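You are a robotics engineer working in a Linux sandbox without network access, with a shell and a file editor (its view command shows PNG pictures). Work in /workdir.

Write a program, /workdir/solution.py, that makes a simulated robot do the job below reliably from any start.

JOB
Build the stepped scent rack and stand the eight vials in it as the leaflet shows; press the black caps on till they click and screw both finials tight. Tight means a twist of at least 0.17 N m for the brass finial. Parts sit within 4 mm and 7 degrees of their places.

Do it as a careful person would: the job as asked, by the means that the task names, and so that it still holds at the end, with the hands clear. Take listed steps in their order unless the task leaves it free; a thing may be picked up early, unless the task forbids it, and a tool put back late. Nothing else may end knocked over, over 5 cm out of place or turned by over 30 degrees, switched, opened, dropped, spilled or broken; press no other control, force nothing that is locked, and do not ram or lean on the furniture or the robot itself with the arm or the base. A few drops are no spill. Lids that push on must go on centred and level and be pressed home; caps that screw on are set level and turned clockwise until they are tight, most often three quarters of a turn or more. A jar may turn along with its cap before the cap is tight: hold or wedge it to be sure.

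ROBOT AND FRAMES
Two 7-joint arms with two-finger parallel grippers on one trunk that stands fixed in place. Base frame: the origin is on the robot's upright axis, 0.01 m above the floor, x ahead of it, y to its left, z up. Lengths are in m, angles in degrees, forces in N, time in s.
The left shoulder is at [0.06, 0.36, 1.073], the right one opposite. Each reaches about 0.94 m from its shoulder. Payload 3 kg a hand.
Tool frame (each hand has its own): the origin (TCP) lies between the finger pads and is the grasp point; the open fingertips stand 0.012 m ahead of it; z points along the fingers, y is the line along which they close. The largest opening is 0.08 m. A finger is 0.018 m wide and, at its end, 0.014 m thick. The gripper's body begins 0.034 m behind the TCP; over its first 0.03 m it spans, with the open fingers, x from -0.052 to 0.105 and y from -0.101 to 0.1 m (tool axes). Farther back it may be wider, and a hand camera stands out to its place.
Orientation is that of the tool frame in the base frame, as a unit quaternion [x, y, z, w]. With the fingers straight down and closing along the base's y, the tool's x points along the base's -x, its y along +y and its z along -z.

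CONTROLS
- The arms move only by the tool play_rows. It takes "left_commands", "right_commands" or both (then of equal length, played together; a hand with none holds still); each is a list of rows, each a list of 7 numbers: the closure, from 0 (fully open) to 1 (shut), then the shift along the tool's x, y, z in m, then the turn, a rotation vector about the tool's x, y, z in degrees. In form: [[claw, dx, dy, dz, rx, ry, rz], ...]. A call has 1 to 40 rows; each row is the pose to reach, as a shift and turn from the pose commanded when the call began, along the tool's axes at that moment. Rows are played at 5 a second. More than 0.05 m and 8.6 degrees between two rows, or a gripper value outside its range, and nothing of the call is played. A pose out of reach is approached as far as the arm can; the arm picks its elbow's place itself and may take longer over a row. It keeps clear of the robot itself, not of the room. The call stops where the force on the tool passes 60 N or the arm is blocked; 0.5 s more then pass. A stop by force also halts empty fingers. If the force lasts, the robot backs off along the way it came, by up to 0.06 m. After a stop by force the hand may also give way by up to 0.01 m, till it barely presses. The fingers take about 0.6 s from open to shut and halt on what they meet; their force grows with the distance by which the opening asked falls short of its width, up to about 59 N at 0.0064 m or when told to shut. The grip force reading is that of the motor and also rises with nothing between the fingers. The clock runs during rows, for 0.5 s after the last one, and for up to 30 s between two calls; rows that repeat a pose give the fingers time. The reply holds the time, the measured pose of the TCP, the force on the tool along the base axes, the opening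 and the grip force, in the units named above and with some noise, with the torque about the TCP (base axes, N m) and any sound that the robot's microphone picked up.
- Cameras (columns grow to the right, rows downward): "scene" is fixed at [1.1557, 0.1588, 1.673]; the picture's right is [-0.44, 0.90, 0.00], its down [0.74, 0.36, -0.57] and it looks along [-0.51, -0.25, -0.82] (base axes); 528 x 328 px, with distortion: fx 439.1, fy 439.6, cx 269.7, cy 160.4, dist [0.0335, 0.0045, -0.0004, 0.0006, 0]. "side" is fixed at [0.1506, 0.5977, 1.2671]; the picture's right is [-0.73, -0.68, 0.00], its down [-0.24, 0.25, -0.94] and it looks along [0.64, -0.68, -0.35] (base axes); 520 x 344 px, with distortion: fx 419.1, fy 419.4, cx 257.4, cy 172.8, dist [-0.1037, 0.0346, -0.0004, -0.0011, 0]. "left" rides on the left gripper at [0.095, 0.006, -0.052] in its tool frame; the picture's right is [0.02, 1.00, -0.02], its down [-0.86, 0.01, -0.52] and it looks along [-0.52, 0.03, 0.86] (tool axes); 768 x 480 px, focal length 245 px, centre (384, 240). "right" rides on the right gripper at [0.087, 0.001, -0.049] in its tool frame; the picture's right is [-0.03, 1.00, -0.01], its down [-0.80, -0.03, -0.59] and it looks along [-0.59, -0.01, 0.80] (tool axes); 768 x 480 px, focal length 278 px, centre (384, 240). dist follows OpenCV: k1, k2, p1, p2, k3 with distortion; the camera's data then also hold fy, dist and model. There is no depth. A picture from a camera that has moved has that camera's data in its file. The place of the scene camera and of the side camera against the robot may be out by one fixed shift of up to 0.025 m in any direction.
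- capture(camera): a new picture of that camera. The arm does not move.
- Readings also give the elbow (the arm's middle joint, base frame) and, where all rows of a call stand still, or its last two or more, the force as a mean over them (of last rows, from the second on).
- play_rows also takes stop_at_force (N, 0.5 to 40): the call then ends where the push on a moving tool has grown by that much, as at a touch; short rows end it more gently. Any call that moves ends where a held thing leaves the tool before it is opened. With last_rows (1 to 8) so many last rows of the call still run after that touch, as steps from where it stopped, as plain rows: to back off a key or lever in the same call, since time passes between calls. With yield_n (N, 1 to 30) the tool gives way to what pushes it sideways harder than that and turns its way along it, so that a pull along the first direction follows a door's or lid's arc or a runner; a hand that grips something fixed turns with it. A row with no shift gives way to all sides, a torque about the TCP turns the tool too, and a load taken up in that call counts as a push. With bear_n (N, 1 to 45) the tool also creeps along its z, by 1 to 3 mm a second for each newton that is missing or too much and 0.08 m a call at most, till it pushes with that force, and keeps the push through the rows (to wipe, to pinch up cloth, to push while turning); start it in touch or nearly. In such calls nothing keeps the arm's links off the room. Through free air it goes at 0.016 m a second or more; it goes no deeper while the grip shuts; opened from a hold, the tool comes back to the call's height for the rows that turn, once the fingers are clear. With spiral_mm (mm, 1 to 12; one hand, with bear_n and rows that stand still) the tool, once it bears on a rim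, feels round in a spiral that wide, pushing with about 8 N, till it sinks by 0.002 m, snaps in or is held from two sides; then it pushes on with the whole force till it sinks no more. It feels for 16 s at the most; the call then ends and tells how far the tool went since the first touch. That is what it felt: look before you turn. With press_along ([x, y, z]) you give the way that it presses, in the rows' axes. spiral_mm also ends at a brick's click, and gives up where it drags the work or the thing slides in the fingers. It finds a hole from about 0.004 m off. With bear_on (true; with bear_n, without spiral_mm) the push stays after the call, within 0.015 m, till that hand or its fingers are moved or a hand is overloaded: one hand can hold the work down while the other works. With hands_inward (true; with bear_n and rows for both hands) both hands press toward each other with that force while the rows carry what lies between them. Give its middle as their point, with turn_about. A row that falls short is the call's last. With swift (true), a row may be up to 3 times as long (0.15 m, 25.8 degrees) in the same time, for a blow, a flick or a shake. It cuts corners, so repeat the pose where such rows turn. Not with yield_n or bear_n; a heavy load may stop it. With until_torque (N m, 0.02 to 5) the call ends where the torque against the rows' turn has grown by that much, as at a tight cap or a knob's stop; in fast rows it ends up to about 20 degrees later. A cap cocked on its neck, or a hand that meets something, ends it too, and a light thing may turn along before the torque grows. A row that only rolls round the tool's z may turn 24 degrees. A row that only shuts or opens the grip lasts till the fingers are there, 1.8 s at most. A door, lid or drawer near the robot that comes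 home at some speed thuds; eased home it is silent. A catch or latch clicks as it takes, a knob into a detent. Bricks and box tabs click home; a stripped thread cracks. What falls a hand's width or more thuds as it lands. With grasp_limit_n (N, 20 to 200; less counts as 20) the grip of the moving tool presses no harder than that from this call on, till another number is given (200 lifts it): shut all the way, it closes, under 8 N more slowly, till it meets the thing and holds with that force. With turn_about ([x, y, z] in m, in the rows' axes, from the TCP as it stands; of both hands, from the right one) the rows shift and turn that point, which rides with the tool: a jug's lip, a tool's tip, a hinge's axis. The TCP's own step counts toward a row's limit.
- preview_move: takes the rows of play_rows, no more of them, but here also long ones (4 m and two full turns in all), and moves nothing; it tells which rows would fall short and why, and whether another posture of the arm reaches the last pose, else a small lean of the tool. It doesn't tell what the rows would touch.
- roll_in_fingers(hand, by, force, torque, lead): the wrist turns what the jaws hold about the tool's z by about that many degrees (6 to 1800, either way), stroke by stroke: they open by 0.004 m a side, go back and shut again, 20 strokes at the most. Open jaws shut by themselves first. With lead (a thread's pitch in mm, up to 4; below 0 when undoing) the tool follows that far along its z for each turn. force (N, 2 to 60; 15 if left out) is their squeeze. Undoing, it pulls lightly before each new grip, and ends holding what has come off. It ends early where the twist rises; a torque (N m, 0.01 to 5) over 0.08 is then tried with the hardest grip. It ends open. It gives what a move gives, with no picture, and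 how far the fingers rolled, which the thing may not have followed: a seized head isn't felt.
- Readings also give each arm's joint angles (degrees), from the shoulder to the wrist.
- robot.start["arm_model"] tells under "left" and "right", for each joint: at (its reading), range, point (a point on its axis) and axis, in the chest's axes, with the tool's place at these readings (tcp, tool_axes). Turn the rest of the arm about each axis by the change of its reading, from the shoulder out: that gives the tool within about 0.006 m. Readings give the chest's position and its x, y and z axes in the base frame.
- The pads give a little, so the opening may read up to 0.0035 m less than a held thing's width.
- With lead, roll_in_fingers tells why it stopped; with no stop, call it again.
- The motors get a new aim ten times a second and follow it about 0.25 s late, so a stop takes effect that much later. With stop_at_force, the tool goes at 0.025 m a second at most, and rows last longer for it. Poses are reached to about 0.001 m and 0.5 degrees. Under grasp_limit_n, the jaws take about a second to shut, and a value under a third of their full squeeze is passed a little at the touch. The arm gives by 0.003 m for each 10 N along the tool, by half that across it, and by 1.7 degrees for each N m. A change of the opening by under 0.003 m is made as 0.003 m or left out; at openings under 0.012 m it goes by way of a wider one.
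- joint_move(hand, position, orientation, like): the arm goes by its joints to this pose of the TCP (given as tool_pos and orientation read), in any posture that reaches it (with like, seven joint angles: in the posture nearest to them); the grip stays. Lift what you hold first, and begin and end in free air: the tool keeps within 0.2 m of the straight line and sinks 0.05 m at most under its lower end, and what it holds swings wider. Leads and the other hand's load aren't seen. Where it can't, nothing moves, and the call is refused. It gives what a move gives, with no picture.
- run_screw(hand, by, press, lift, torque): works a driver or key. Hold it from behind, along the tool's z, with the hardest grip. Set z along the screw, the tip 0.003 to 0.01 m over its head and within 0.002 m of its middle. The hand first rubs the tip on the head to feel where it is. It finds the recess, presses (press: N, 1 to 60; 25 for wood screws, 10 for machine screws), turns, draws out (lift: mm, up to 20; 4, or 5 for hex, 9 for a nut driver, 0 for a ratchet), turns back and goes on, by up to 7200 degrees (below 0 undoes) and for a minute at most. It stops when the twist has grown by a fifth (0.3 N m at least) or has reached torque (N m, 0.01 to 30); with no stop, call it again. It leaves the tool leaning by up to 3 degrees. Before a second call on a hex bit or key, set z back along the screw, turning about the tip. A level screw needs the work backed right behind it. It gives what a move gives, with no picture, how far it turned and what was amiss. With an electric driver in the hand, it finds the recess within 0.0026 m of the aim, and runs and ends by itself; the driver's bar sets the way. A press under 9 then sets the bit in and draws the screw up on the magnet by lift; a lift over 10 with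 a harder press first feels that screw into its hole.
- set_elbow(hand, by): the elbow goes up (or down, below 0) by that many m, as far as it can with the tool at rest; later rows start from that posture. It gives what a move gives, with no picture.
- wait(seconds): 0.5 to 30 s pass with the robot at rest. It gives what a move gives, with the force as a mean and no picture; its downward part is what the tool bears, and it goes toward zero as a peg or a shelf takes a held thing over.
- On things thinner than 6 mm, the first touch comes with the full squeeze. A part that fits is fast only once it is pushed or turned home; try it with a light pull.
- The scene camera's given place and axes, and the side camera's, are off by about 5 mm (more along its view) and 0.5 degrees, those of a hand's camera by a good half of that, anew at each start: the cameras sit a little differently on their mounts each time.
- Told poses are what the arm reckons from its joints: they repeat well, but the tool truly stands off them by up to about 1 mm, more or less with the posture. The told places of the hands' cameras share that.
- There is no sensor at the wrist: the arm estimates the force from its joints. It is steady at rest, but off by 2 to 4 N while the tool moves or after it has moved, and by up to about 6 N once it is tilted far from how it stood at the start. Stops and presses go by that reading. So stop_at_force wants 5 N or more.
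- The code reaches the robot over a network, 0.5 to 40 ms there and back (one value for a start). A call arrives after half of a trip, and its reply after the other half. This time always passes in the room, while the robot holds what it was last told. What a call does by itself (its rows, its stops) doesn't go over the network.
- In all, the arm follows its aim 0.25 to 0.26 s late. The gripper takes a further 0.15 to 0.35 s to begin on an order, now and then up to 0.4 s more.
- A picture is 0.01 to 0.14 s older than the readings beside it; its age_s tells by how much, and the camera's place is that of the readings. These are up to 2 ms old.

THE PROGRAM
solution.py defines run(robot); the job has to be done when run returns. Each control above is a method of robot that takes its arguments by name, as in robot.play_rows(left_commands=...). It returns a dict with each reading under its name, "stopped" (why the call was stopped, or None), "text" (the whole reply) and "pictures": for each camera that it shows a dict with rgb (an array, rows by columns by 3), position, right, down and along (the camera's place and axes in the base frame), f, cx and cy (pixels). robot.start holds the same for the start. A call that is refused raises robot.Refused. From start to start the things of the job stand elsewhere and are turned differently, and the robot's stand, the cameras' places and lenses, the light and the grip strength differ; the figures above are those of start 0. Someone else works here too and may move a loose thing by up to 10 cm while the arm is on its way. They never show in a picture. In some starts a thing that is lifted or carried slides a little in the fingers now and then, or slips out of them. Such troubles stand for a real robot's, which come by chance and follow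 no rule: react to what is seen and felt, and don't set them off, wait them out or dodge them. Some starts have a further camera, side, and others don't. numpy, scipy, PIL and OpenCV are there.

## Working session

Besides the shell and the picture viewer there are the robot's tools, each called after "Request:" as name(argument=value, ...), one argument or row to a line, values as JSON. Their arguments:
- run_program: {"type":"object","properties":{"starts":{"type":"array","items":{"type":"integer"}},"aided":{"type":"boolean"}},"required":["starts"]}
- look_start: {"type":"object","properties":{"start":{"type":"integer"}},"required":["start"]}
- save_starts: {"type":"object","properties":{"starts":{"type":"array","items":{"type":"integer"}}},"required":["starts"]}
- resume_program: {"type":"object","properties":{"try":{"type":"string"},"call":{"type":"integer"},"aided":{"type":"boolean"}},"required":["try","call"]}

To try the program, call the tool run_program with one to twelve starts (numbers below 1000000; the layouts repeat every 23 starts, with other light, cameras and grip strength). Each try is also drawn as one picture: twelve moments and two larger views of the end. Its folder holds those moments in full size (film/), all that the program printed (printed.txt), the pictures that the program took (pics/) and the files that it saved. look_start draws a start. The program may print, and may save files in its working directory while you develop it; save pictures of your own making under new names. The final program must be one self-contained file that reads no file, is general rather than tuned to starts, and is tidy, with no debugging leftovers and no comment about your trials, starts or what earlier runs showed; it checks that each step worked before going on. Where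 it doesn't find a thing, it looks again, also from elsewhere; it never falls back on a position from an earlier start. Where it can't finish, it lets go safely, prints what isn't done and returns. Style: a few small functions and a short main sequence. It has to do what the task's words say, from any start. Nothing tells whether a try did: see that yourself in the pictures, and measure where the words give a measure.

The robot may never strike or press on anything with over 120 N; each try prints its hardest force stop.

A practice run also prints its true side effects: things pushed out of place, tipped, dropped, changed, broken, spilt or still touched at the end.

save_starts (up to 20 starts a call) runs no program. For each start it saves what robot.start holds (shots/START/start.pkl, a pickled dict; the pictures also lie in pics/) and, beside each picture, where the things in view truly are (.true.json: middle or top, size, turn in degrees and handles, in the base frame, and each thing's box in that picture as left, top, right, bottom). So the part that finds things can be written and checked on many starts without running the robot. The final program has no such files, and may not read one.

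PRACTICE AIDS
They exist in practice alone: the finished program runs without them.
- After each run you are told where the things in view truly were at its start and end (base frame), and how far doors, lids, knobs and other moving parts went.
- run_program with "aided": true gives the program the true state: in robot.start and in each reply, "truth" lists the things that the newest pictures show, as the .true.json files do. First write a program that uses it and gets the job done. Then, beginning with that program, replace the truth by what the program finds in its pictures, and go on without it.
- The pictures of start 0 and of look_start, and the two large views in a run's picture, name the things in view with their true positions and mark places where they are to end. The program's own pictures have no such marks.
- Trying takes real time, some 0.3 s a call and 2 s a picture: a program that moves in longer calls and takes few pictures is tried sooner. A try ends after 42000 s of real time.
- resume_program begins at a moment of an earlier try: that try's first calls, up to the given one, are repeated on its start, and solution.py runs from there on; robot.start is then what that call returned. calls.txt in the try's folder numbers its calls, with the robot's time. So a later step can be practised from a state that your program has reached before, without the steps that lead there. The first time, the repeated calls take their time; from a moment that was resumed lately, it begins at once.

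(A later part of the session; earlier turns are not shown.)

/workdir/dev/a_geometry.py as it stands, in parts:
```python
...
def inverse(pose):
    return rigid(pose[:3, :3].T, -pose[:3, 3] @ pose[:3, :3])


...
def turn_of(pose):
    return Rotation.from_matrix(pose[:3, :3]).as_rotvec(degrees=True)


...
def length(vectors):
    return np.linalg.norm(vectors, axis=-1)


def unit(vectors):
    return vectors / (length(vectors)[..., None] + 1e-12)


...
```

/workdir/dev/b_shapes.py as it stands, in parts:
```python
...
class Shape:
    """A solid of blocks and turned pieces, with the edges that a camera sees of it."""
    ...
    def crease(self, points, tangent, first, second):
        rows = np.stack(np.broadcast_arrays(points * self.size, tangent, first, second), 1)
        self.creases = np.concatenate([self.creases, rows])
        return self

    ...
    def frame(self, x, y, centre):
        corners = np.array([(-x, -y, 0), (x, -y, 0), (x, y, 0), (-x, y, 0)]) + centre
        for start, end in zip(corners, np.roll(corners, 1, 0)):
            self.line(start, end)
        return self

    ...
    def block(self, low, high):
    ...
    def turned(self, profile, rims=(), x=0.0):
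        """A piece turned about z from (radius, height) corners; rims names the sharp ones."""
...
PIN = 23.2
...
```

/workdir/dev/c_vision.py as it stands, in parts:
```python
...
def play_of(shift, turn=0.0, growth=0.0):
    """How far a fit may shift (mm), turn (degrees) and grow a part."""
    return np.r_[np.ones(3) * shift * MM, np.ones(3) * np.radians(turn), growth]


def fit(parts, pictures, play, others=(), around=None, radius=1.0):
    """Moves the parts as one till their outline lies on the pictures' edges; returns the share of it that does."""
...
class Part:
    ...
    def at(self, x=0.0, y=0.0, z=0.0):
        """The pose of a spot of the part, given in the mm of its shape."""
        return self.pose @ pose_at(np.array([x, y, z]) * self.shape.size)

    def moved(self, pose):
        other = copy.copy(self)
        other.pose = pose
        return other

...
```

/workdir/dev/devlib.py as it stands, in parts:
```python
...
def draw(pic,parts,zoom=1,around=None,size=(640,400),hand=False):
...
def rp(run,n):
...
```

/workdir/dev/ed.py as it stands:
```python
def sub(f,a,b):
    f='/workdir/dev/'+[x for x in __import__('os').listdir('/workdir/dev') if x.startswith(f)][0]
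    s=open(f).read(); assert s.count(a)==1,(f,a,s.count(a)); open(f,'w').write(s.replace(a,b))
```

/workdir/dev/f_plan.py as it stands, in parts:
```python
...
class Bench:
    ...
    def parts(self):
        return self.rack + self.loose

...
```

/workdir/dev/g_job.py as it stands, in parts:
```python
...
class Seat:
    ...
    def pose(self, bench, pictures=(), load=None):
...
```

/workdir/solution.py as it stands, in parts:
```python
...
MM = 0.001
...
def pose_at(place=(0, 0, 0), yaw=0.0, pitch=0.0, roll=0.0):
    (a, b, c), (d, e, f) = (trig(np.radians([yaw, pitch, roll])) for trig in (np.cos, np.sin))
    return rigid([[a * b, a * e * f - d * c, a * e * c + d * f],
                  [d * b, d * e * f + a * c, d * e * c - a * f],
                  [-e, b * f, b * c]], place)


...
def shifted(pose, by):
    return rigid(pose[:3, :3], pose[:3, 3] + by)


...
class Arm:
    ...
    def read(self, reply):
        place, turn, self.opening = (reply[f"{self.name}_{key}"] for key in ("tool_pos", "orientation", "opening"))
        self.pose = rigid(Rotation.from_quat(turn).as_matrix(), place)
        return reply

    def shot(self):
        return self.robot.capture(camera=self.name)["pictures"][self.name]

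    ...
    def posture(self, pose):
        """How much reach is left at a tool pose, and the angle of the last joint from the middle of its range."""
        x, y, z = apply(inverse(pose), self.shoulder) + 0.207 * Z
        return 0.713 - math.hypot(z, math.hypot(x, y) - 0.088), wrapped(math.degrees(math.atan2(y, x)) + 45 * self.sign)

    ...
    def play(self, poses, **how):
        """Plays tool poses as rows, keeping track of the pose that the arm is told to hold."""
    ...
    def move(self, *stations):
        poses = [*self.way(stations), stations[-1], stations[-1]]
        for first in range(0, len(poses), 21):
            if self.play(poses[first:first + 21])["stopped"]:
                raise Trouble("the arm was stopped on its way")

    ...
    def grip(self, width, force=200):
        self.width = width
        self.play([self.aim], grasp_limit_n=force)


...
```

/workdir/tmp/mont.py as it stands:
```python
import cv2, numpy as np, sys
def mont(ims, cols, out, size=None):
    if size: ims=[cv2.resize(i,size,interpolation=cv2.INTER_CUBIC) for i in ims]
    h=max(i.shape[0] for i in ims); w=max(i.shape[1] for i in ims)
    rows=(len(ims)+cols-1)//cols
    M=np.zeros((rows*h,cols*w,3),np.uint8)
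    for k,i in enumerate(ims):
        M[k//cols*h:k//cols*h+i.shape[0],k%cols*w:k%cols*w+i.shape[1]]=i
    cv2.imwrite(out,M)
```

View /workdir/tmp/a.png

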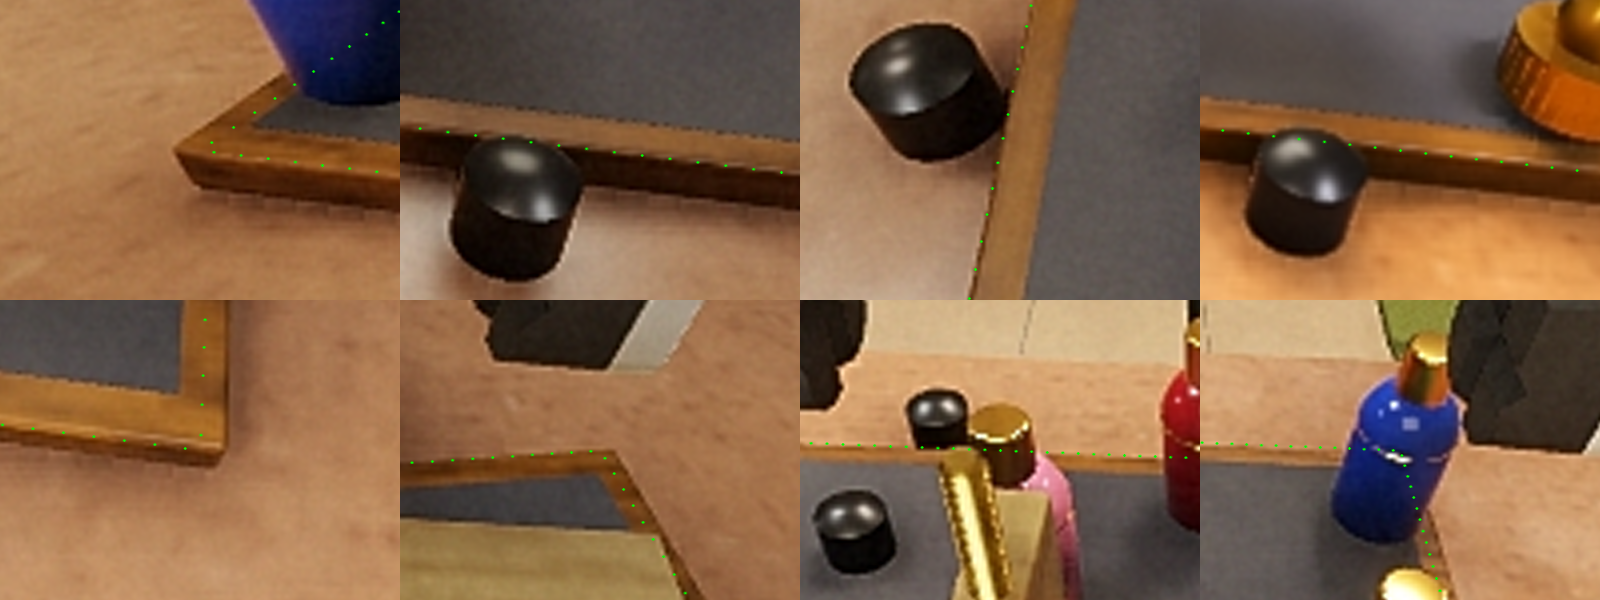

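```bash
cd /workdir && cat >> dev/devlib.py <<'E'
def held_cases(run,kind=None):
    "pairs of in-hand pictures with the part (nominal held pose)"
    out=[]
    for l in open(f'/workdir/runs/{run}/printed.txt'):
        w=l.split()
        if len(w)>2 and w[1]=='held' and w[2]!='again' and (kind is None or kind in l):
            n=int(w[0].split('/')[1]); P=[rp(run,n-1),rp(run,n)]
            q=[q for q in P[0].parts[P[0].d['rack']:] if q.held is not None][0]
            for v in P: v.told,v.tool=v.eye.mount,np.eye(4)
            out.append((P,q.moved(q.held)))
    return out
E
cat > dev/t22.py <<'E'
from devlib import *
np.set_printoptions(precision=1)
ims=[]
for run in ('012_start19','012_start2','012_start12','012_start6'):
    for P,q in held_cases(run):
        r=q.moved(q.pose); s0=fit([r],P,play_of((.1,.7,.7)),around=np.zeros(3)); d0=r.pose@inverse(q.pose)
        if q.kind=='side' and len(ims)<6: ims.append(draw(P[0],[r],2.4,r.at(0,0,38)[:3,3],(200,900)))
        if q.kind=='finial': ims.append(draw(P[0],[r],4,r.middle,(400,900)))
        r=q.moved(q.pose); s=[fit([r],P,play_of((2,1,3),(1,6,1)),around=np.zeros(3)) for _ in range(2)][-1]
        d=r.pose@inverse(q.pose); print(run[-2:],q.kind[:6],'%.2f'%s0,d0[:3,3]*1000,'%.2f'%s,d[:3,3]*1000,turn_of(d))
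cv2.imwrite('/workdir/tmp/a.png',np.hstack(ims))
E
cd dev; python t22.py
```

```text
19 side 0.66 [-0.2 -0.  -0.1] 0.71 [ 0.3  0.1 -0.5] [ 0.7 -0.7  0.3]
19 side 0.67 [-0.  -0.   0.2] 0.72 [ 0.5  0.1 -0.4] [ 0.1 -0.6 -0.2]
19 three  0.76 [ 0.1  0.2 -0.4] 0.87 [ 0.1 -0.  -0.3] [-0.2  0.3 -0. ]
19 three  0.83 [-0.1  0.  -0.3] 0.86 [-0.1  0.  -0.3] [-0.   0.3  0.1]
19 cap 0.84 [ 0.1 -0.  -0.2] 0.92 [ 1.3  0.  -1.2] [-0.9  0.9  0. ]
19 cap 0.76 [ 0.1  0.1 -0.4] 0.80 [ 1.3  0.  -1.3] [-0.4  1.   0. ]
19 cap 0.81 [0.1 0.  0. ] 0.86 [ 1.4 -0.  -1. ] [-1.1  0.8  0. ]
t2 side 0.69 [-0.2 -0.   0.7] 0.72 [ 0.6  0.  -0.3] [-0.6 -0.9 -0.4]
t2 side 0.68 [-0.3 -0.2 -0.1] 0.74 [ 0.6  0.  -0.9] [-0.4 -0.9 -0.6]
t2 three  0.71 [-0.3 -0.  -0.1] 0.88 [-0.3 -0.1  0.1] [-0.2 -0.1  0.1]
t2 three  0.85 [-0.5 -0.2  0.1] 0.87 [-0.5 -0.1  0.2] [0.1 0.1 0.1]
t2 cap 0.84 [ 0.  -0.1 -0.7] 0.88 [ 0.7 -0.1 -1.1] [ 0.6  0.8 -0. ]
t2 cap 0.85 [ 0.  -0.  -0.3] 0.90 [ 0.4  0.  -0.6] [ 0.2  1.3 -0. ]
t2 cap 0.89 [ 0.  -0.2 -0.3] 0.92 [ 0.8 -0.2 -0.8] [-0.7  1.   0. ]
12 side 0.71 [-0.3  0.   0.7] 0.74 [ 0.  -0.1  0.5] [ 0.  -0.4  0.3]
12 side 0.72 [-0.1 -0.   0.1] 0.73 [ 0.3 -0.  -0.1] [ 0.1 -0.4  0.1]
12 three  0.85 [-0.  -0.1  0.1] 0.87 [-0.  -0.1  0.1] [ 0.1  0.  -0. ]
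12 three  0.74 [ 0.3 -0.  -0. ] 0.83 [ 0.3 -0.1 -0.1] [ 0.   0.5 -0.2]
12 cap 0.76 [0.  0.  0.5] 0.79 [-0.1 -0.1  0.6] [-0.6  0.9  0. ]
12 cap 0.72 [0. 0. 0.] 0.73 [ 0.7 -0.2 -0.4] [-0.9  0.7  0. ]
12 cap 0.84 [ 0.   0.1 -0.2] 0.91 [ 1.1  0.1 -1. ] [ 0.3  0.8 -0. ]
12 cap 0.81 [-0.  -0.1 -0.2] 0.77 [ 0.1 -0.1 -0.3] [-0.2 -0.8  0. ]
12 two we 0.69 [ 0.1 -0.4  0. ] 0.82 [ 0.1 -0.   0. ] [ 0.2 -0.   0. ]
12 finial 0.56 [0.  0.  0.5] 0.56 [-0.3  0.   0.7] [ 0.4 -1.4  0. ]
t6 side 0.64 [ 0.  -0.2  2.2] 0.76 [ 0.6 -0.1  3.5] [-0.1 -3.7 -0.1]
```

View /workdir/tmp/a.png

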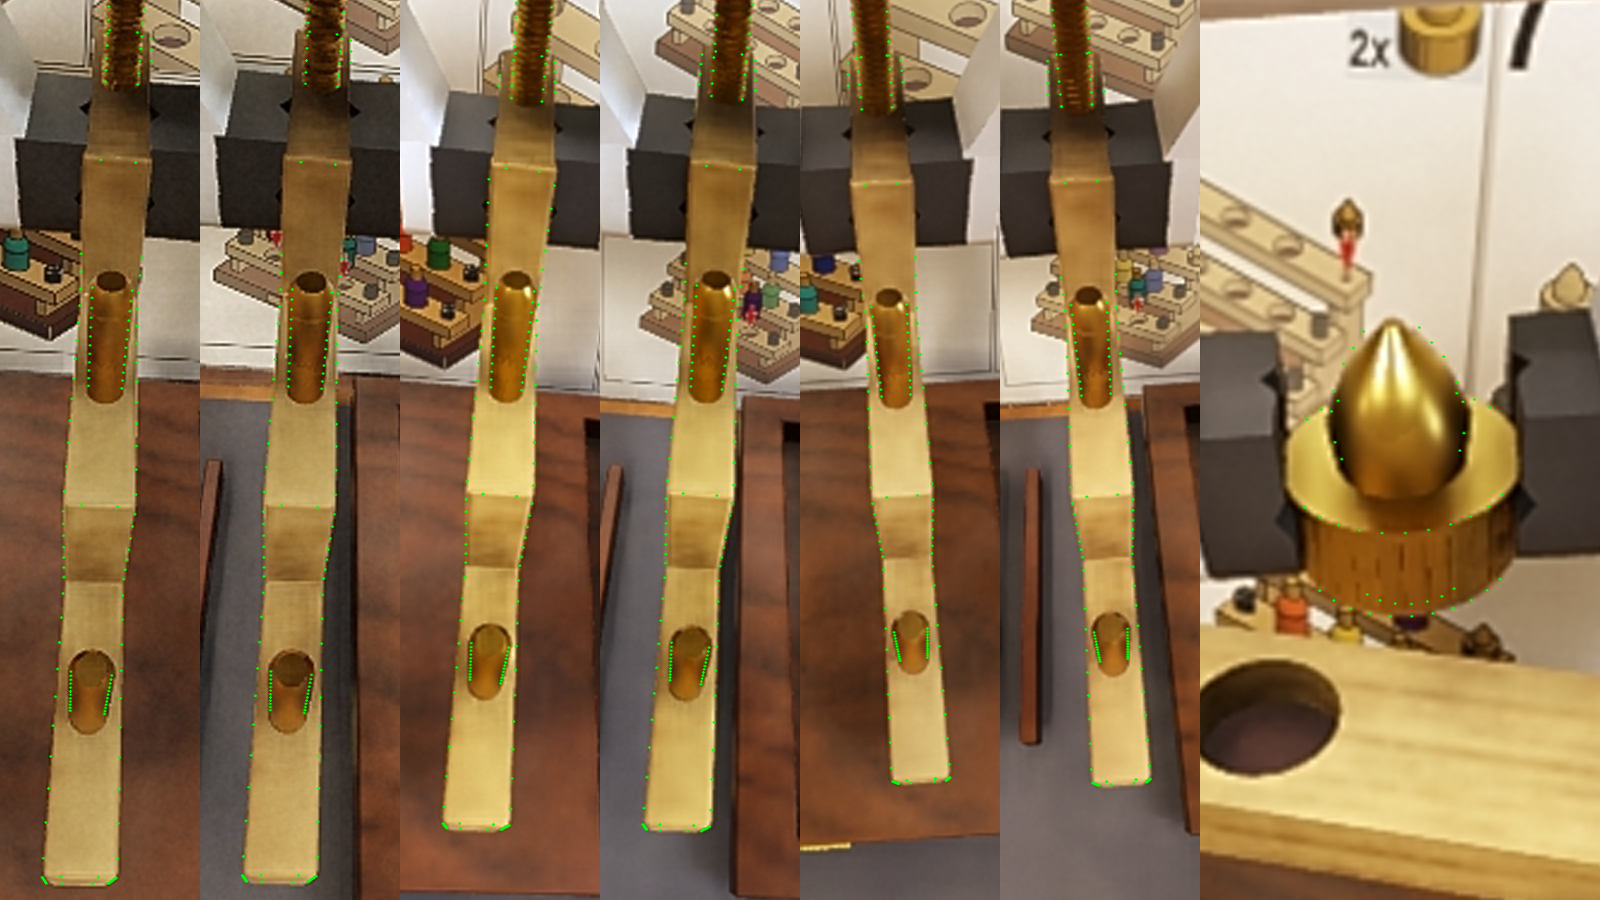

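```bash
cd /workdir && cat >> dev/devlib.py <<'E'
def look_cases(run,kind):
    out=[]; L=[l.split() for l in open(f'/workdir/runs/{run}/printed.txt')]
    for i,w in enumerate(L):
        if len(w)>2 and w[1]=='settled' and kind in w:
            n=int(w[0].split('/')[1]); P=[rp(run,n-1),rp(run,n)]
            try: after=rp(run,n+1)
            except Exception: continue
            q=[q for q,o in zip(after.parts,P[1].parts) if abs(q.pose-o.pose).max()>0][0]
            out.append((P,q,[o for o in after.parts if o is not q]))
    return out
E
cat > dev/t23.py <<'E'
from devlib import *
np.set_printoptions(precision=2)
def line(self, start, end, first=Z, second=Z):
    along = np.subtract(end, start); count = max(6, round(length(along) / self.spacing))
    return self.crease(start + np.outer((np.arange(count) + 0.5) / count, along), unit(along), first, second)
Shape.line=line
def side(sc,v):
    s=Shape(sc); tops=v[:3]
    for x,t in zip((-40,0,40),tops): s.block((x-20+v[8]*(x<0),-v[3],0),(x+20,v[3],t))
    for x,t in zip((-40,0,40),tops): s.turned([(v[4],t+.01),(v[4],t+v[5]-v[6]),(v[7],t+v[5])],(0,2),x=x)
    return s
def cap(sc,v): return Shape(sc).turned([(v[0],v[1]),(v[0],v[2]),(5,v[3]),(2,v[4])],(0,1))
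def finial(sc,v): return Shape(sc).turned([(7,0),(7,v[1]),(v[0],v[1]),(v[0],v[2]),(v[3],v[2]),(v[4],17),(v[5],20),(v[6],23.5),(1,v[7])],(0,2,3))
kind=sys.argv[1]
make,v={'side':(side,[27.8,55.8,83.8,5,2.8,23.4,1.6,1.9,0]),'cap':(cap,[8.05,.4,12,14.1,15]),'finial':(finial,[12.2,3,13.2,5.5,6.9,6.1,3.8,27.5])}[kind]
v=np.array(v,float)
runs=('012_start19','012_start2','012_start12')
H=[c for r in runs for c in held_cases(r,kind)][:8]; K=[c for r in runs for c in look_cases(r,kind)][:8]
def score(v,show=False):
    t=[]
    for P,q in H:
        r=q.moved(q.pose); r.shape=make(q.shape.scale,v); t.append(fit([r],P,play_of((.3,.7,.5),(.2,.2,.2)),around=np.zeros(3)))
        if show:
            r.pose=q.pose; s=[fit([r],P,play_of((2,1,3),(1,6,1)),around=np.zeros(3)) for _ in range(2)][-1]; d=r.pose@inverse(q.pose); print('%.2f %.2f'%(t[-1],s),d[:3,3]*1000,turn_of(d))
    for P,q,o in K:
        r=q.moved(q.pose); r.shape=make(q.shape.scale,v); t.append(fit([r],P,play_of((.5,.5,.3),.3),[x for x in o if length(x.middle-q.middle)<.1]))
        if show: print('look %.2f'%t[-1],(r.pose-q.pose)[:3,3]*1000)
    return np.mean(t)
best=score(v); print(best)
for step in (.4,.2,.1):
    for i in range(len(v)):
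        for sg in (1,-1):
            moved=False
            for _ in range(3):
                w=v.copy(); w[i]+=sg*step; s=score(w)
                if s>best+.0005: best,v,moved=s,w,True
                else: break
            if moved: break
    print(round(best,3),v,flush=True)
score(v,True)
E
cd dev; export OMP_NUM_THREADS=1 OPENBLAS_NUM_THREADS=1; (python t23.py side > ../tmp/o1.txt 2>&1 & (python t23.py cap; python t23.py finial) > ../tmp/o2.txt 2>&1; wait); cat ../tmp/o1.txt ../tmp/o2.txt
```

```text
0.7563027540842692
0.764 [27.4 55.8 84.2  5.   2.8 23.4  1.6  1.9  0.4]
0.771 [27.4 55.6 84.2  4.8  2.8 23.4  1.6  1.9  0.4]
0.783 [27.4 55.6 84.1  4.9  2.9 23.3  1.6  1.9  0.3]
0.80 0.81 [ 0.31  0.11 -1.08] [ 0.41 -0.2   0.06]
0.82 0.83 [ 0.31  0.07 -0.78] [0.28 0.02 0.05]
0.81 0.80 [-0.06 -0.04 -0.03] [-0.25  0.16 -0.12]
0.79 0.79 [ 0.29 -0.08 -1.07] [ 0.11 -0.28 -0.12]
0.80 0.80 [-0.28 -0.1   0.21] [-0.08  0.11  0.13]
0.79 0.80 [ 0.36 -0.05 -0.82] [-0.02 -0.07  0.02]
look 0.81 [ 0.26 -0.01  0.05]
look 0.80 [ 0.29 -0.04  0.01]
look 0.74 [ 0.3  -0.05 -0.13]
look 0.77 [ 0.28 -0.01  0.23]
look 0.72 [ 0.27  0.   -0.19]
look 0.73 [ 0.31 -0.01  0.  ]
0.8519061431288719
0.853 [ 8.05  0.4  12.   14.5  15.  ]
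0.886 [ 7.85  0.   12.   14.3  15.  ]
0.887 [ 7.85  0.   12.   14.4  15.  ]
0.92 0.92 [ 0.31  0.03 -0.42] [-0.34 -0.31 -0.  ]
0.85 0.84 [ 0.85  0.06 -1.  ] [-0.31 -0.21  0.  ]
0.85 0.86 [ 0.47  0.05 -0.3 ] [-0.54 -0.54 -0.  ]
0.93 0.93 [-0.2  -0.04 -0.54] [ 0.29 -0.37  0.  ]
0.92 0.93 [-0.43 -0.1  -0.04] [-0.47 -0.05 -0.  ]
0.95 0.96 [-0.31 -0.14 -0.1 ] [-0.58 -0.03  0.  ]
0.77 0.77 [-0.64 -0.04  0.95] [-0.29 -0.26 -0.  ]
0.72 0.74 [-0.53 -0.26  0.28] [-1.55  0.41  0.  ]
look 0.86 [-0.03 -0.02  0.12]
look 0.93 [-0.02 -0.02  0.09]
look 0.94 [-0.02  0.01  0.12]
look 0.89 [-0.04  0.    0.11]
look 0.92 [-0.03 -0.01  0.12]
look 0.94 [-0.01 -0.03  0.1 ]
look 0.90 [-0.01  0.    0.1 ]
look 0.91 [-0.05  0.04  0.15]
0.6013303399085999
0.713 [12.6  3.4 13.2  6.7  7.3  6.1  3.4 26.3]
0.721 [12.6  3.2 13.2  6.7  7.3  6.1  3.6 26.3]
0.724 [12.5  3.2 13.2  6.7  7.3  6.1  3.5 26.2]
0.70 0.65 [0.01 0.03 0.76] [-0.7   1.88 -0.01]
look 0.75 [ 0.12  0.07 -0.04]
```

```bash
cd /workdir && python - <<'E'
import sys; sys.path.insert(0,'/workdir/dev')
from ed import sub
sub('b_',"count = max(2, round(length(along)","count = max(6, round(length(along)")
sub('b_',"((-40.0, 27.8), (0.0, 55.8), (40.0, 83.8))","((-40.0, 27.5), (0.0, 55.7), (40.0, 84.0))")
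sub('b_',"PIN = 23.2","PIN = 23.3")
sub('b_',"shape.block((x - 20, -5, 0), (x + 20, 5, top))","shape.block((max(x - 20, -59.7), -4.9, 0), (min(x + 20, 59.7), 4.9, top))")
sub('b_',"shape.turned([(2.6, top), (2.6, top + PIN)], x=x)","shape.turned([(2.9, top), (2.9, top + PIN - 1.6), (1.9, top + PIN)], (0, 2), x)")
sub('b_',"[(8, 0.4), (8, 12), (5, 14.1), (2, 15)]","[(7.9, 0), (7.9, 12), (5, 14.4), (2, 15)]")
sub('b_',"[(7, 0), (7, 3), (12.4, 3), (12.4, 13.2), (6, 13.2), (6.9, 17), (5.8, 21), (1, 27.5)]","[(7, 0), (7, 3.2), (12.5, 3.2), (12.5, 13.2), (6.7, 13.2), (7.3, 17), (6.1, 20), (1, 26.4)]")
sub('b_',"""((6, 0, 14, 9, 12), (9, 0, 14.3, -6, 9.5), (10.5, 4, 19, -12, -6),
                                           (10.5, 4, 23, -18, -12), (10.5, 0, 26.5, -34, -18)):""","""((9, 0, 14, -6, 12), (10.5, 4, 19, -12, -6),
                                           (10.5, 4, 23, -18, -12), (10.5, 0, 26.5, -34, -18)):""")
sub('b_',"(-155, -366, -40), (78.5, 366, 0)","(-155, -369.5, -40), (78.5, 369.5, 0)")
sub('b_',"""    shape.frame(116.75, 366, (-38.25, 0, 0))
""","""    shape.frame(116.75, 369.5, (-38.25, 0, 0))
""")
sub('f_',"""tips = max(5 * math.cos(math.radians(lean)) + 6 * abs(math.sin(math.radians(lean))), 9 * abs(lean) / 60 * (abs(lean) < 70))""","""tips = 5 * math.cos(math.radians(lean)) + 9 * abs(math.sin(math.radians(lean)))""")
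E
cat dev/xlib.py; cat dev/x2.py | head -30; tail -3 runs/012_start12/calls.txt; grep -A12 "== brass" runs/012_start12/printed.txt | cut -c1-150
```

```text
import pickle
np.set_printoptions(precision=2,suppress=True,linewidth=170)
def load_parts(s): return [Part(*a) for a in pickle.load(open(f'/workdir/tmp/parts{s}.pkl','rb'))]
def say(tag,A,ref,rep=None):
    d=inverse(ref)@A.pose
    extra=''
    if rep is not None:
        known=('time:','left_','right_','chest','left j','right j')
        extra=' | '.join(l for l in rep['text'].split('\n') if not l.startswith(known))
    print('%-10s'%tag,(A.pose[:3,3]-ref[:3,3])*1000,turn_of(d).round(1),'F',A.force.round(1),'M',A.moment.round(3).tolist(),'o %.1f'%(A.opening*1000),extra[:400])
def exact(A,T):
    A.move(T)
    for k in range(2): A.move(T)
def up(T,h): return shifted(T,Z*h)
def over(A,T,z):
    A.move(up(A.pose,z-A.pose[2,3]),up(T,z-T[2,3]),T); exact(A,T)
def snap(A,name):
    p=dict(A.robot.capture(camera=A.name)['pictures'][A.name]); p['open']=float(A.opening); pickle.dump(p,open(name+'.pkl','wb'))
def run(robot):
    A=Arm(robot,'right')
    aim=A.pose
    def go(T,n=1,hold=0,**k):
        nonlocal aim
        w=inverse(aim)@T; w=np.r_[w[:3,3],turn_of(w)]
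        rows=[[0.5,*(w*min(1,(i+1)/n)).tolist()] for i in range(n+hold)]
        r=A.read(robot.play_rows(right_commands=rows,**k)); aim=T; return r
    def e(T): return '%5.1f %4.1f %4.1f |'%tuple((A.pose[:3,3]-T[:3,3])*1000)
    for P,yaw,lean in (((0.78,-0.3,1.05),0,0),((0.7,-0.15,1.05),40,10),((0.8,-0.2,1.05),-10,20)):
        T=tool_at(P,yaw,lean)
        go(T,23); out='hold  '+e(T)
        for k in range(5): go(T); out+=e(T)
        print(out,turn_of(inverse(T)@A.pose))
        out='x+.5  '
        for k in range(6): go(shifted(aim,X*0.0005)); out+=e(T)
        print(out); out='y+.5  '
        for k in range(6): go(shifted(aim,Y*0.0005)); out+=e(T)
        print(out); out='x-1   '
        for k in range(3): go(shifted(aim,-X*0.001)); out+=e(T)
        for k in range(3): go(shifted(aim,-Y*0.001)); out+=e(T)
        print(out); out='z-5   '
        for k in range(6): go(shifted(aim,-Z*0.005),2,stop_at_force=8); out+=e(aim)
        print(out); out='z+-3  '
        for k in range(6): go(shifted(aim,Z*0.003*(-1)**k),2); out+=e(aim)
        print(out)
253 433.0 s play_rows
254 434.1 s play_rows
255 435.5 s play_rows
240/67 == brass finial
240/67 plan right 1[w24/34 30/0>18/0]
244/69 settled brass finial 0.73 d[ 0.1 -0.4  0.6] r[0. 0. 0.]
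246/69 lower 0 [-0.1 -0.2 -0.3] 
247/69 grip 22.6 24.2
252/71 held brass finial 0.56 d[0.  0.  0.5] r[0. 0. 0.]
252/71 held again brass finial 0.56 d[-0.2  0.   0.5] r[-0.2 -1.5 -0. ]
252/71 rack walnut base 0.74 [ 705.  -138.8  836.2] yaw 2.6 tilt 0
252/71 mouth oak side 0.00 d[0. 0. 0.] r[0. 0. 0.]
255/71 lower 0 [ 0.5 -0.2  8.7] touch
                                                                                                                                                      
```

```bash
cd /workdir && cat > dev/x3.py <<'E'
def run(robot):
    A=Arm(robot,'right'); A.width=0; T=A.pose.copy()
    def say(tag,r):
        A.read(r); known=('time:','left_','right_','chest')
        print(tag,r['time'],((A.pose-T)[:3,3]*1000).round(1),turn_of(inverse(T)@A.pose).round(1),'F',np.round(r['right_wrist_force'],1),'M',np.round(r['right_moment'],2),'o',round(A.opening*1000,1),' | '.join(l for l in r['text'].split('\n') if not l.startswith(known))[:500],[k for k in r if not k.startswith(known)] if tag=='roll0' else '')
    def snap(n): cv2.imwrite(n+'.png',np.asarray(A.shot()['rgb'])[::-1,::-1,::-1])
    snap('a0')
    for k in range(4):
        say('roll%d'%k,robot.roll_in_fingers(hand='right',by=360,force=25,torque=0.22,lead=1.5)); snap('a%d'%(k+1))
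E
cat dev/[a-f]_*.py dev/x3.py > solution.py
```

```text
(no output)
```

Request:
resume_program(
  try="012_start12",
  call=255,
)

```text
start 12: the program ran to its end; ended at 557 s after 10 calls; force stops 0; side effects: none; picture: runs/013_start12/film.png
truly, at the start (base frame, m): stepped side middle [0.695, 0.017, 0.879], turned 92.0 degrees; stepped side middle [0.693, 0.068, 0.879], turned 92.0 degrees; three well rail middle [0.684, -0.375, 0.84], turned 90.0 degrees; red essence vial middle [0.691, 0.185, 0.852], turned -120.0 degrees; green essence vial middle [0.636, 0.095, 0.852], turned 60.0 degrees; teal essence vial middle [0.67, 0.115, 0.852], turned 95.0 degrees; three well rail middle [0.738, -0.406, 0.84], turned 90.0 degrees; orange essence vial middle [0.724, 0.168, 0.852], turned -144.0 degrees; yellow essence vial middle [0.619, 0.139, 0.852], turned 140.0 degrees; blue essence vial middle [0.757, 0.106, 0.852], turned -71.0 degrees; two well rail middle [0.59, -0.397, 0.84], turned 76.0 degrees; pink essence vial middle [0.559, 0.172, 0.852], turned -24.0 degrees; purple essence vial middle [0.595, 0.096, 0.852], turned -175.0 degrees; black pin cap middle [0.556, -0.052, 0.834], turned -56.0 degrees; black pin cap middle [0.608, -0.086, 0.834], turned -174.0 degrees; black pin cap middle [0.598, -0.007, 0.834], turned 67.0 degrees
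truly, at the end (base frame, m): stepped side middle [0.701, -0.051, 0.885], turned -87.0 degrees; stepped side middle [0.709, -0.227, 0.885], turned -88.0 degrees; three well rail middle [0.705, -0.139, 0.894], turned 93.0 degrees; red essence vial middle [0.691, 0.185, 0.852], turned -120.0 degrees; green essence vial middle [0.636, 0.095, 0.852], turned 60.0 degrees; teal essence vial middle [0.67, 0.115, 0.852], turned 95.0 degrees; three well rail middle [0.666, -0.14, 0.867], turned 93.0 degrees; orange essence vial middle [0.724, 0.168, 0.852], turned -144.0 degrees; yellow essence vial middle [0.619, 0.139, 0.852], turned 140.0 degrees; blue essence vial middle [0.757, 0.106, 0.852], turned -71.0 degrees; two well rail middle [0.744, -0.137, 0.921], turned 92.0 degrees; pink essence vial middle [0.56, 0.172, 0.852], turned -24.0 degrees; purple essence vial middle [0.595, 0.096, 0.852], turned -175.0 degrees; black pin cap middle [0.67, -0.228, 0.881], turned -51.0 degrees; black pin cap middle [0.709, -0.226, 0.909], turned -156.0 degrees; black pin cap middle [0.662, -0.053, 0.881], turned 99.0 degrees
roll0 465.2 [ 0.1  0.2 -0.2] [-0.4  0.3  0.1] F [-0.3 -0.6 -0.1] M [-0.06 -0.13 -0.08] o 36.3 fingers rolled: 360.0 | strokes: 4 ['stopped', 'text', 'time', 'fingers rolled', 'strokes', 'pictures']
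roll1 496.0 [ 0.3  0.1 -1. ] [-0.5  0.5  0.2] F [-1.  -0.9 -0.1] M [ 0.01 -0.17 -0.13] o 36.3 fingers rolled: 360.0 | strokes: 4 
roll2 526.6 [ 0.9  1.5 -1.3] [-0.6  0.4  0.5] F [ 0.2 -1.   1.3] M [ 0.14 -0.08 -0.02] o 36.3 fingers rolled: 360.0 | strokes: 4 
roll3 557.4 [ 1.1  0.7 -0.2] [-1.4  0.2  0.6] F [-1.2 -0.7 -0.6] M [-0.01 -0.11 -0.05] o 37.1 fingers rolled: 360.0 | strokes: 4
```

```bash
cd /workdir && python - <<'E'
import cv2,numpy as np
ims=[cv2.resize(cv2.imread(f'runs/013_start12/a{k}.png')[50:230,310:470],None,fx=2,fy=2,interpolation=cv2.INTER_CUBIC) for k in range(5)]
cv2.imwrite('tmp/a.png',np.hstack(ims))
E
```

```text
(no output)
```

View /workdir/tmp/a.png

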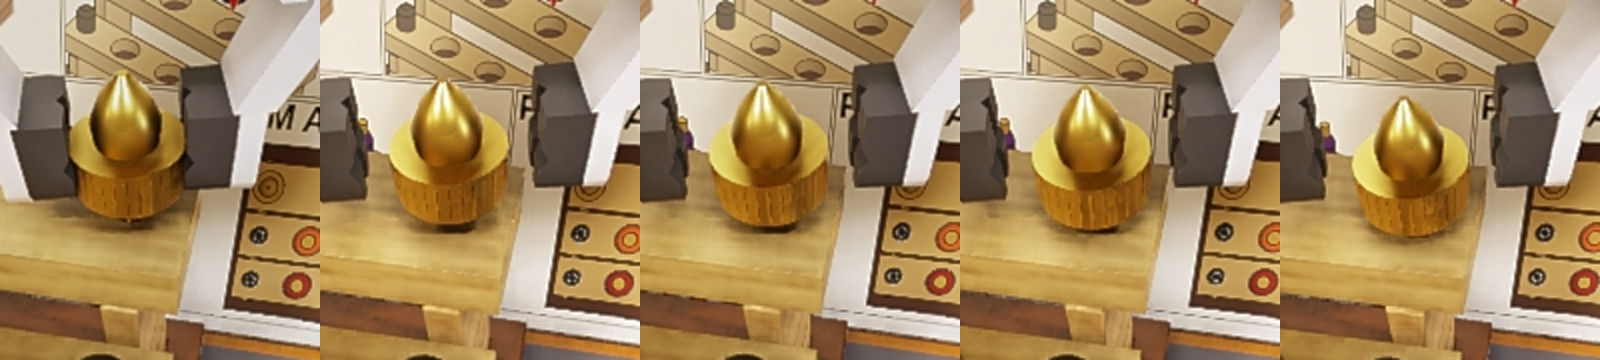

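```bash
cd /workdir && python - <<'E'
s=open('dev/x3.py').read()
s=s[:s.index("    for k in range(4)")]+'''    for k,(by,tq) in enumerate(((1440,.22),(720,.22),(720,.22),(360,.22),(90,.3))):
        say('roll%d'%k,robot.roll_in_fingers(hand='right',by=by,force=25,torque=tq,lead=1.0)); snap('a%d'%(k+1))
        if k==0: A.aim=A.pose; A.width=A.opening; A.move(shifted(T,-3.5*MM*Z))
'''
open('dev/x3.py','w').write(s)
E
cat dev/[a-f]_*.py dev/x3.py > solution.py
```

```text
(no output)
```

Request:
resume_program(
  try="012_start12",
  call=255,
)

```text
start 12: the program ran to its end; ended at 622 s after 13 calls; force stops 0; side effects: none; picture: runs/014_start12/film.png
truly, at the start (base frame, m): stepped side middle [0.695, 0.017, 0.879], turned 92.0 degrees; stepped side middle [0.693, 0.068, 0.879], turned 92.0 degrees; three well rail middle [0.684, -0.375, 0.84], turned 90.0 degrees; red essence vial middle [0.691, 0.185, 0.852], turned -120.0 degrees; green essence vial middle [0.636, 0.095, 0.852], turned 60.0 degrees; teal essence vial middle [0.67, 0.115, 0.852], turned 95.0 degrees; three well rail middle [0.738, -0.406, 0.84], turned 90.0 degrees; orange essence vial middle [0.724, 0.168, 0.852], turned -144.0 degrees; yellow essence vial middle [0.619, 0.139, 0.852], turned 140.0 degrees; blue essence vial middle [0.757, 0.106, 0.852], turned -71.0 degrees; two well rail middle [0.59, -0.397, 0.84], turned 76.0 degrees; pink essence vial middle [0.559, 0.172, 0.852], turned -24.0 degrees; purple essence vial middle [0.595, 0.096, 0.852], turned -175.0 degrees; black pin cap middle [0.556, -0.052, 0.834], turned -56.0 degrees; black pin cap middle [0.608, -0.086, 0.834], turned -174.0 degrees; black pin cap middle [0.598, -0.007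, 0.834], turned 67.0 degrees
truly, at the end (base frame, m): stepped side middle [0.701, -0.051, 0.885], turned -87.0 degrees; stepped side middle [0.708, -0.227, 0.885], turned -88.0 degrees; three well rail middle [0.704, -0.138, 0.894], turned 92.0 degrees; red essence vial middle [0.691, 0.185, 0.852], turned -120.0 degrees; green essence vial middle [0.636, 0.095, 0.852], turned 60.0 degrees; teal essence vial middle [0.67, 0.115, 0.852], turned 95.0 degrees; three well rail middle [0.666, -0.14, 0.867], turned 92.0 degrees; orange essence vial middle [0.724, 0.168, 0.852], turned -144.0 degrees; yellow essence vial middle [0.619, 0.139, 0.852], turned 140.0 degrees; blue essence vial middle [0.757, 0.106, 0.852], turned -71.0 degrees; two well rail middle [0.744, -0.138, 0.921], turned 92.0 degrees; pink essence vial middle [0.56, 0.172, 0.852], turned -24.0 degrees; purple essence vial middle [0.595, 0.096, 0.852], turned -175.0 degrees; black pin cap middle [0.669, -0.228, 0.881], turned -52.0 degrees; black pin cap middle [0.708, -0.227, 0.909], turned -156.0 degrees; black pin cap middle [0.662, -0.053, 0.881], turned 99.0 degrees
roll0 501.3 [ 0.7  0.6 -2.5] [ -0.3  -0.7 120.7] F [ 0.3 -0.3 -0.5] M [-0.1   0.07 -0.06] o 36.3 fingers rolled: 1020.0 | strokes: 7 ['stopped', 'text', 'time', 'fingers rolled', 'strokes', 'pictures']
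roll1 559.3 [-0.3  1.2 -4.8] [-0.8  0.1  0.5] F [ 0.2 -1.  -0.3] M [ 0.11 -0.02 -0.17] o 36.3 fingers rolled: 720.0 | strokes: 6 
roll2 596.9 [-0.5  0.3 -4.3] [ -0.9  -0.2 -35.1] F [-0.8 -1.7 -0.7] M [ 0.11 -0.21 -0.15] o 36.3 fingers rolled: 304.0 | strokes: 5 | stopped: the twist at the wrist rose to the torque asked for 
roll3 612.3 [-0.3  0.1 -4.1] [-0.5 -0.1 -5.1] F [-1.4 -0.6 -1. ] M [-0.01 -0.18 -0.15] o 37.1 fingers rolled: 29.0 | strokes: 2 | stopped: the twist at the wrist rose to the torque asked for 
roll4 621.9 [-1.3  0.  -4.1] [-0.8  0.2 84.9] F [-0.5 -1.4 -0.2] M [ 0.09 -0.07 -0.11] o 36.3 fingers rolled: 90.0 | strokes: 2
```

```bash
cd /workdir && tail -14 runs/014_start12/calls.txt | tr '\n' ';'; python - <<'E'
s=open('dev/x3.py').read()
s=s[:s.index("    snap('a0')")]+'''    say('roll',robot.roll_in_fingers(hand='right',by=200,force=25,torque=.22,lead=1.0))
    A.aim=A.pose; A.width=A.opening; A.move(shifted(T,-.5*MM*Z)@pose_at(yaw=-110)); print(A.posture(A.aim))
    A.grip(0)
    for k in range(48):
        r=A.play([A.aim@pose_at(yaw=5)]*3)
        print(k*5+5,round(turn_of(inverse(A.aim)@A.pose)[2],1),np.round(r['right_wrist_force'],0),r['right_moment'][2],r.get('heard',''),r['stopped'] or '',end=' | ')
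        if k%12==11: snap('a%d'%(k//12))
    A.grip(.04)
'''
open('dev/x4.py','w').write(s)
E
cat dev/[a-f]_*.py dev/x4.py > solution.py
```

```text
255 435.5 s play_rows;256 435.5 s capture;257 435.5 s capture;258 501.3 s roll_in_fingers;259 501.3 s capture;260 505.5 s play_rows;261 559.3 s roll_in_fingers;262 559.3 s capture;263 596.9 s roll_in_fingers;264 596.9 s capture;265 612.3 s roll_in_fingers;266 612.3 s capture;267 621.9 s roll_in_fingers;268 621.9 s capture;
```

Request:
resume_program(
  try="014_start12",
  call=261,
)

```text
start 12: the program ran to its end; ended at 640 s after 57 calls; force stops 0; side effects: none; picture: runs/015_start12/film.png
truly, at the start (base frame, m): stepped side middle [0.695, 0.017, 0.879], turned 92.0 degrees; stepped side middle [0.693, 0.068, 0.879], turned 92.0 degrees; three well rail middle [0.684, -0.375, 0.84], turned 90.0 degrees; red essence vial middle [0.691, 0.185, 0.852], turned -120.0 degrees; green essence vial middle [0.636, 0.095, 0.852], turned 60.0 degrees; teal essence vial middle [0.67, 0.115, 0.852], turned 95.0 degrees; three well rail middle [0.738, -0.406, 0.84], turned 90.0 degrees; orange essence vial middle [0.724, 0.168, 0.852], turned -144.0 degrees; yellow essence vial middle [0.619, 0.139, 0.852], turned 140.0 degrees; blue essence vial middle [0.757, 0.106, 0.852], turned -71.0 degrees; two well rail middle [0.59, -0.397, 0.84], turned 76.0 degrees; pink essence vial middle [0.559, 0.172, 0.852], turned -24.0 degrees; purple essence vial middle [0.595, 0.096, 0.852], turned -175.0 degrees; black pin cap middle [0.556, -0.052, 0.834], turned -56.0 degrees; black pin cap middle [0.608, -0.086, 0.834], turned -174.0 degrees; black pin cap middle [0.598, -0.007, 0.834], turned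 67.0 degrees
truly, at the end (base frame, m): stepped side middle [0.702, -0.051, 0.885], turned -88.0 degrees; stepped side middle [0.707, -0.226, 0.885], turned -88.0 degrees; three well rail middle [0.705, -0.138, 0.894], turned 92.0 degrees; red essence vial middle [0.691, 0.185, 0.852], turned -120.0 degrees; green essence vial middle [0.636, 0.095, 0.852], turned 60.0 degrees; teal essence vial middle [0.67, 0.116, 0.852], turned 95.0 degrees; three well rail middle [0.666, -0.14, 0.867], turned 92.0 degrees; orange essence vial middle [0.724, 0.168, 0.852], turned -144.0 degrees; yellow essence vial middle [0.619, 0.139, 0.852], turned 140.0 degrees; blue essence vial middle [0.757, 0.106, 0.852], turned -71.0 degrees; two well rail middle [0.743, -0.138, 0.921], turned 91.0 degrees; pink essence vial middle [0.56, 0.172, 0.852], turned -24.0 degrees; purple essence vial middle [0.595, 0.096, 0.852], turned -175.0 degrees; black pin cap middle [0.668, -0.228, 0.881], turned -52.0 degrees; black pin cap middle [0.707, -0.226, 0.909], turned -157.0 degrees; black pin cap middle [0.663, -0.052, 0.881], turned 99.0 degrees
roll 578.5 [ 0.1 -0.6 -0.1] [-0.3 -0.  19.7] F [-0.5 -0.7  0. ] M [-0.08 -0.14 -0.17] o 36.3 fingers rolled: 200.0 | strokes: 3 
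(0.08887306989067278, 71.07674025169257)
5 -0.2 [ 0. -0. -1.] -0.13   | 10 0.2 [-1.  1. -1.] -0.09   | 15 0.1 [-1.  1. -1.] -0.1   | 20 -0.0 [-1. -1. -1.] -0.06   | 25 -0.1 [-0. -1. -1.] -0.18   | 30 0.1 [ 0.  0. -0.] -0.25   | 35 -0.0 [ 1.  1. -0.] -0.19   | 40 0.1 [ 3.  0. -0.] -0.14   | 45 -0.1 [ 2.  1. -1.] -0.15   | 50 -0.1 [ 3. -0. -0.] -0.17   | 55 -0.2 [ 1. -0. -1.] -0.1   | 60 -0.1 [ 2. -0. -1.] -0.09   | 65 0.1 [ 1. -1. -0.] -0.14   | 70 -0.0 [ 2.  0. -1.] -0.05   | 75 0.1 [ 1. -1. -2.] -0.05   | 80 0.1 [ 0. -2. -1.] -0.24   | 85 0.0 [ 0. -1. -1.] -0.16   | 90 0.0 [-0. -1. -0.] -0.13   | 95 -0.0 [-0. -1. -0.] -0.18   | 100 -0.0 [ 0. -1. -0.] -0.14   | 105 -0.1 [ 1. -1. -1.] -0.12   | 110 0.0 [-1. -2. -0.] -0.07   | 115 0.1 [-0. -2. -1.] -0.05   | 120 0.0 [ 0. -0. -0.] -0.12   | 125 -0.2 [-1. -1. -1.] 0.02   | 130 -0.1 [-2. -1. -1.] -0.07   | 135 -0.3 [-0. -2. -1.] 0.02   | 140 -0.5 [-2. -3. -1.] 0.16   | 145 -0.3 [-2. -3. -1.] 0.23   | 150 -0.3 [-1. -3.  0.] 0.28   | 155 -0.1 [ 0. -4.  0.] 0.3   | 160 -0.3 [-1. -4.  0.] 0.26   | 165 -0.0 [-2. -4.  0.] 0.16   | 170 0.1 [-1. -2.  0.] 0.08   | 175 0.2 [-0. -1.  0.] 0.05   | 180 0.4 [ 0. -1. -1.] -0.03   | 185 -0.2 [-1. -1. -1.] 0.09   | 190 -0.2 [ 0. -0. -1.] 0.28   | 195 -0.2 [-1. -1. -0.] 0.13   | 200 -0.0 [-1. -0. -1.] 0.1   | 205 0.2 [-2. -1. -0.] -0.03   | 210 0.2 [-1. -0. -0.] -0.11   | 215 0.2 [ 1. -1. -1.] 0.06   | 220 -0.2 [-0. -0. -1.] 0.19   | 225 -0.1 [ 1.  1. -2.] 0.17   | 230 0.0 [ 1. -2. -1.] 0.18   | 235 0.0 [-1. -1. -1.] 0.14   | 240 0.3 [-1. -0. -0.] 0.06   |
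```

```bash
cd /workdir && python - <<'E'
import cv2,numpy as np
ims=[cv2.resize(cv2.imread(f'runs/015_start12/a{k}.png')[75:175,340:440],None,fx=4,fy=4,interpolation=cv2.INTER_CUBIC) for k in range(4)]
cv2.imwrite('tmp/a.png',np.hstack(ims))
E
ls runs/015_start12 runs/015_start12/pics | head -30 | tr '\n' ' '
```

```text
runs/015_start12: a0.png a1.png a2.png a3.png calls.txt film film.png pics printed.txt solution.py  runs/015_start12/pics: 300_right.json 300_right.png 317_right.json 317_right.png 330_right.json 330_right.png 344_right.json 344_right.png 357_right.json 357_right.png 
```

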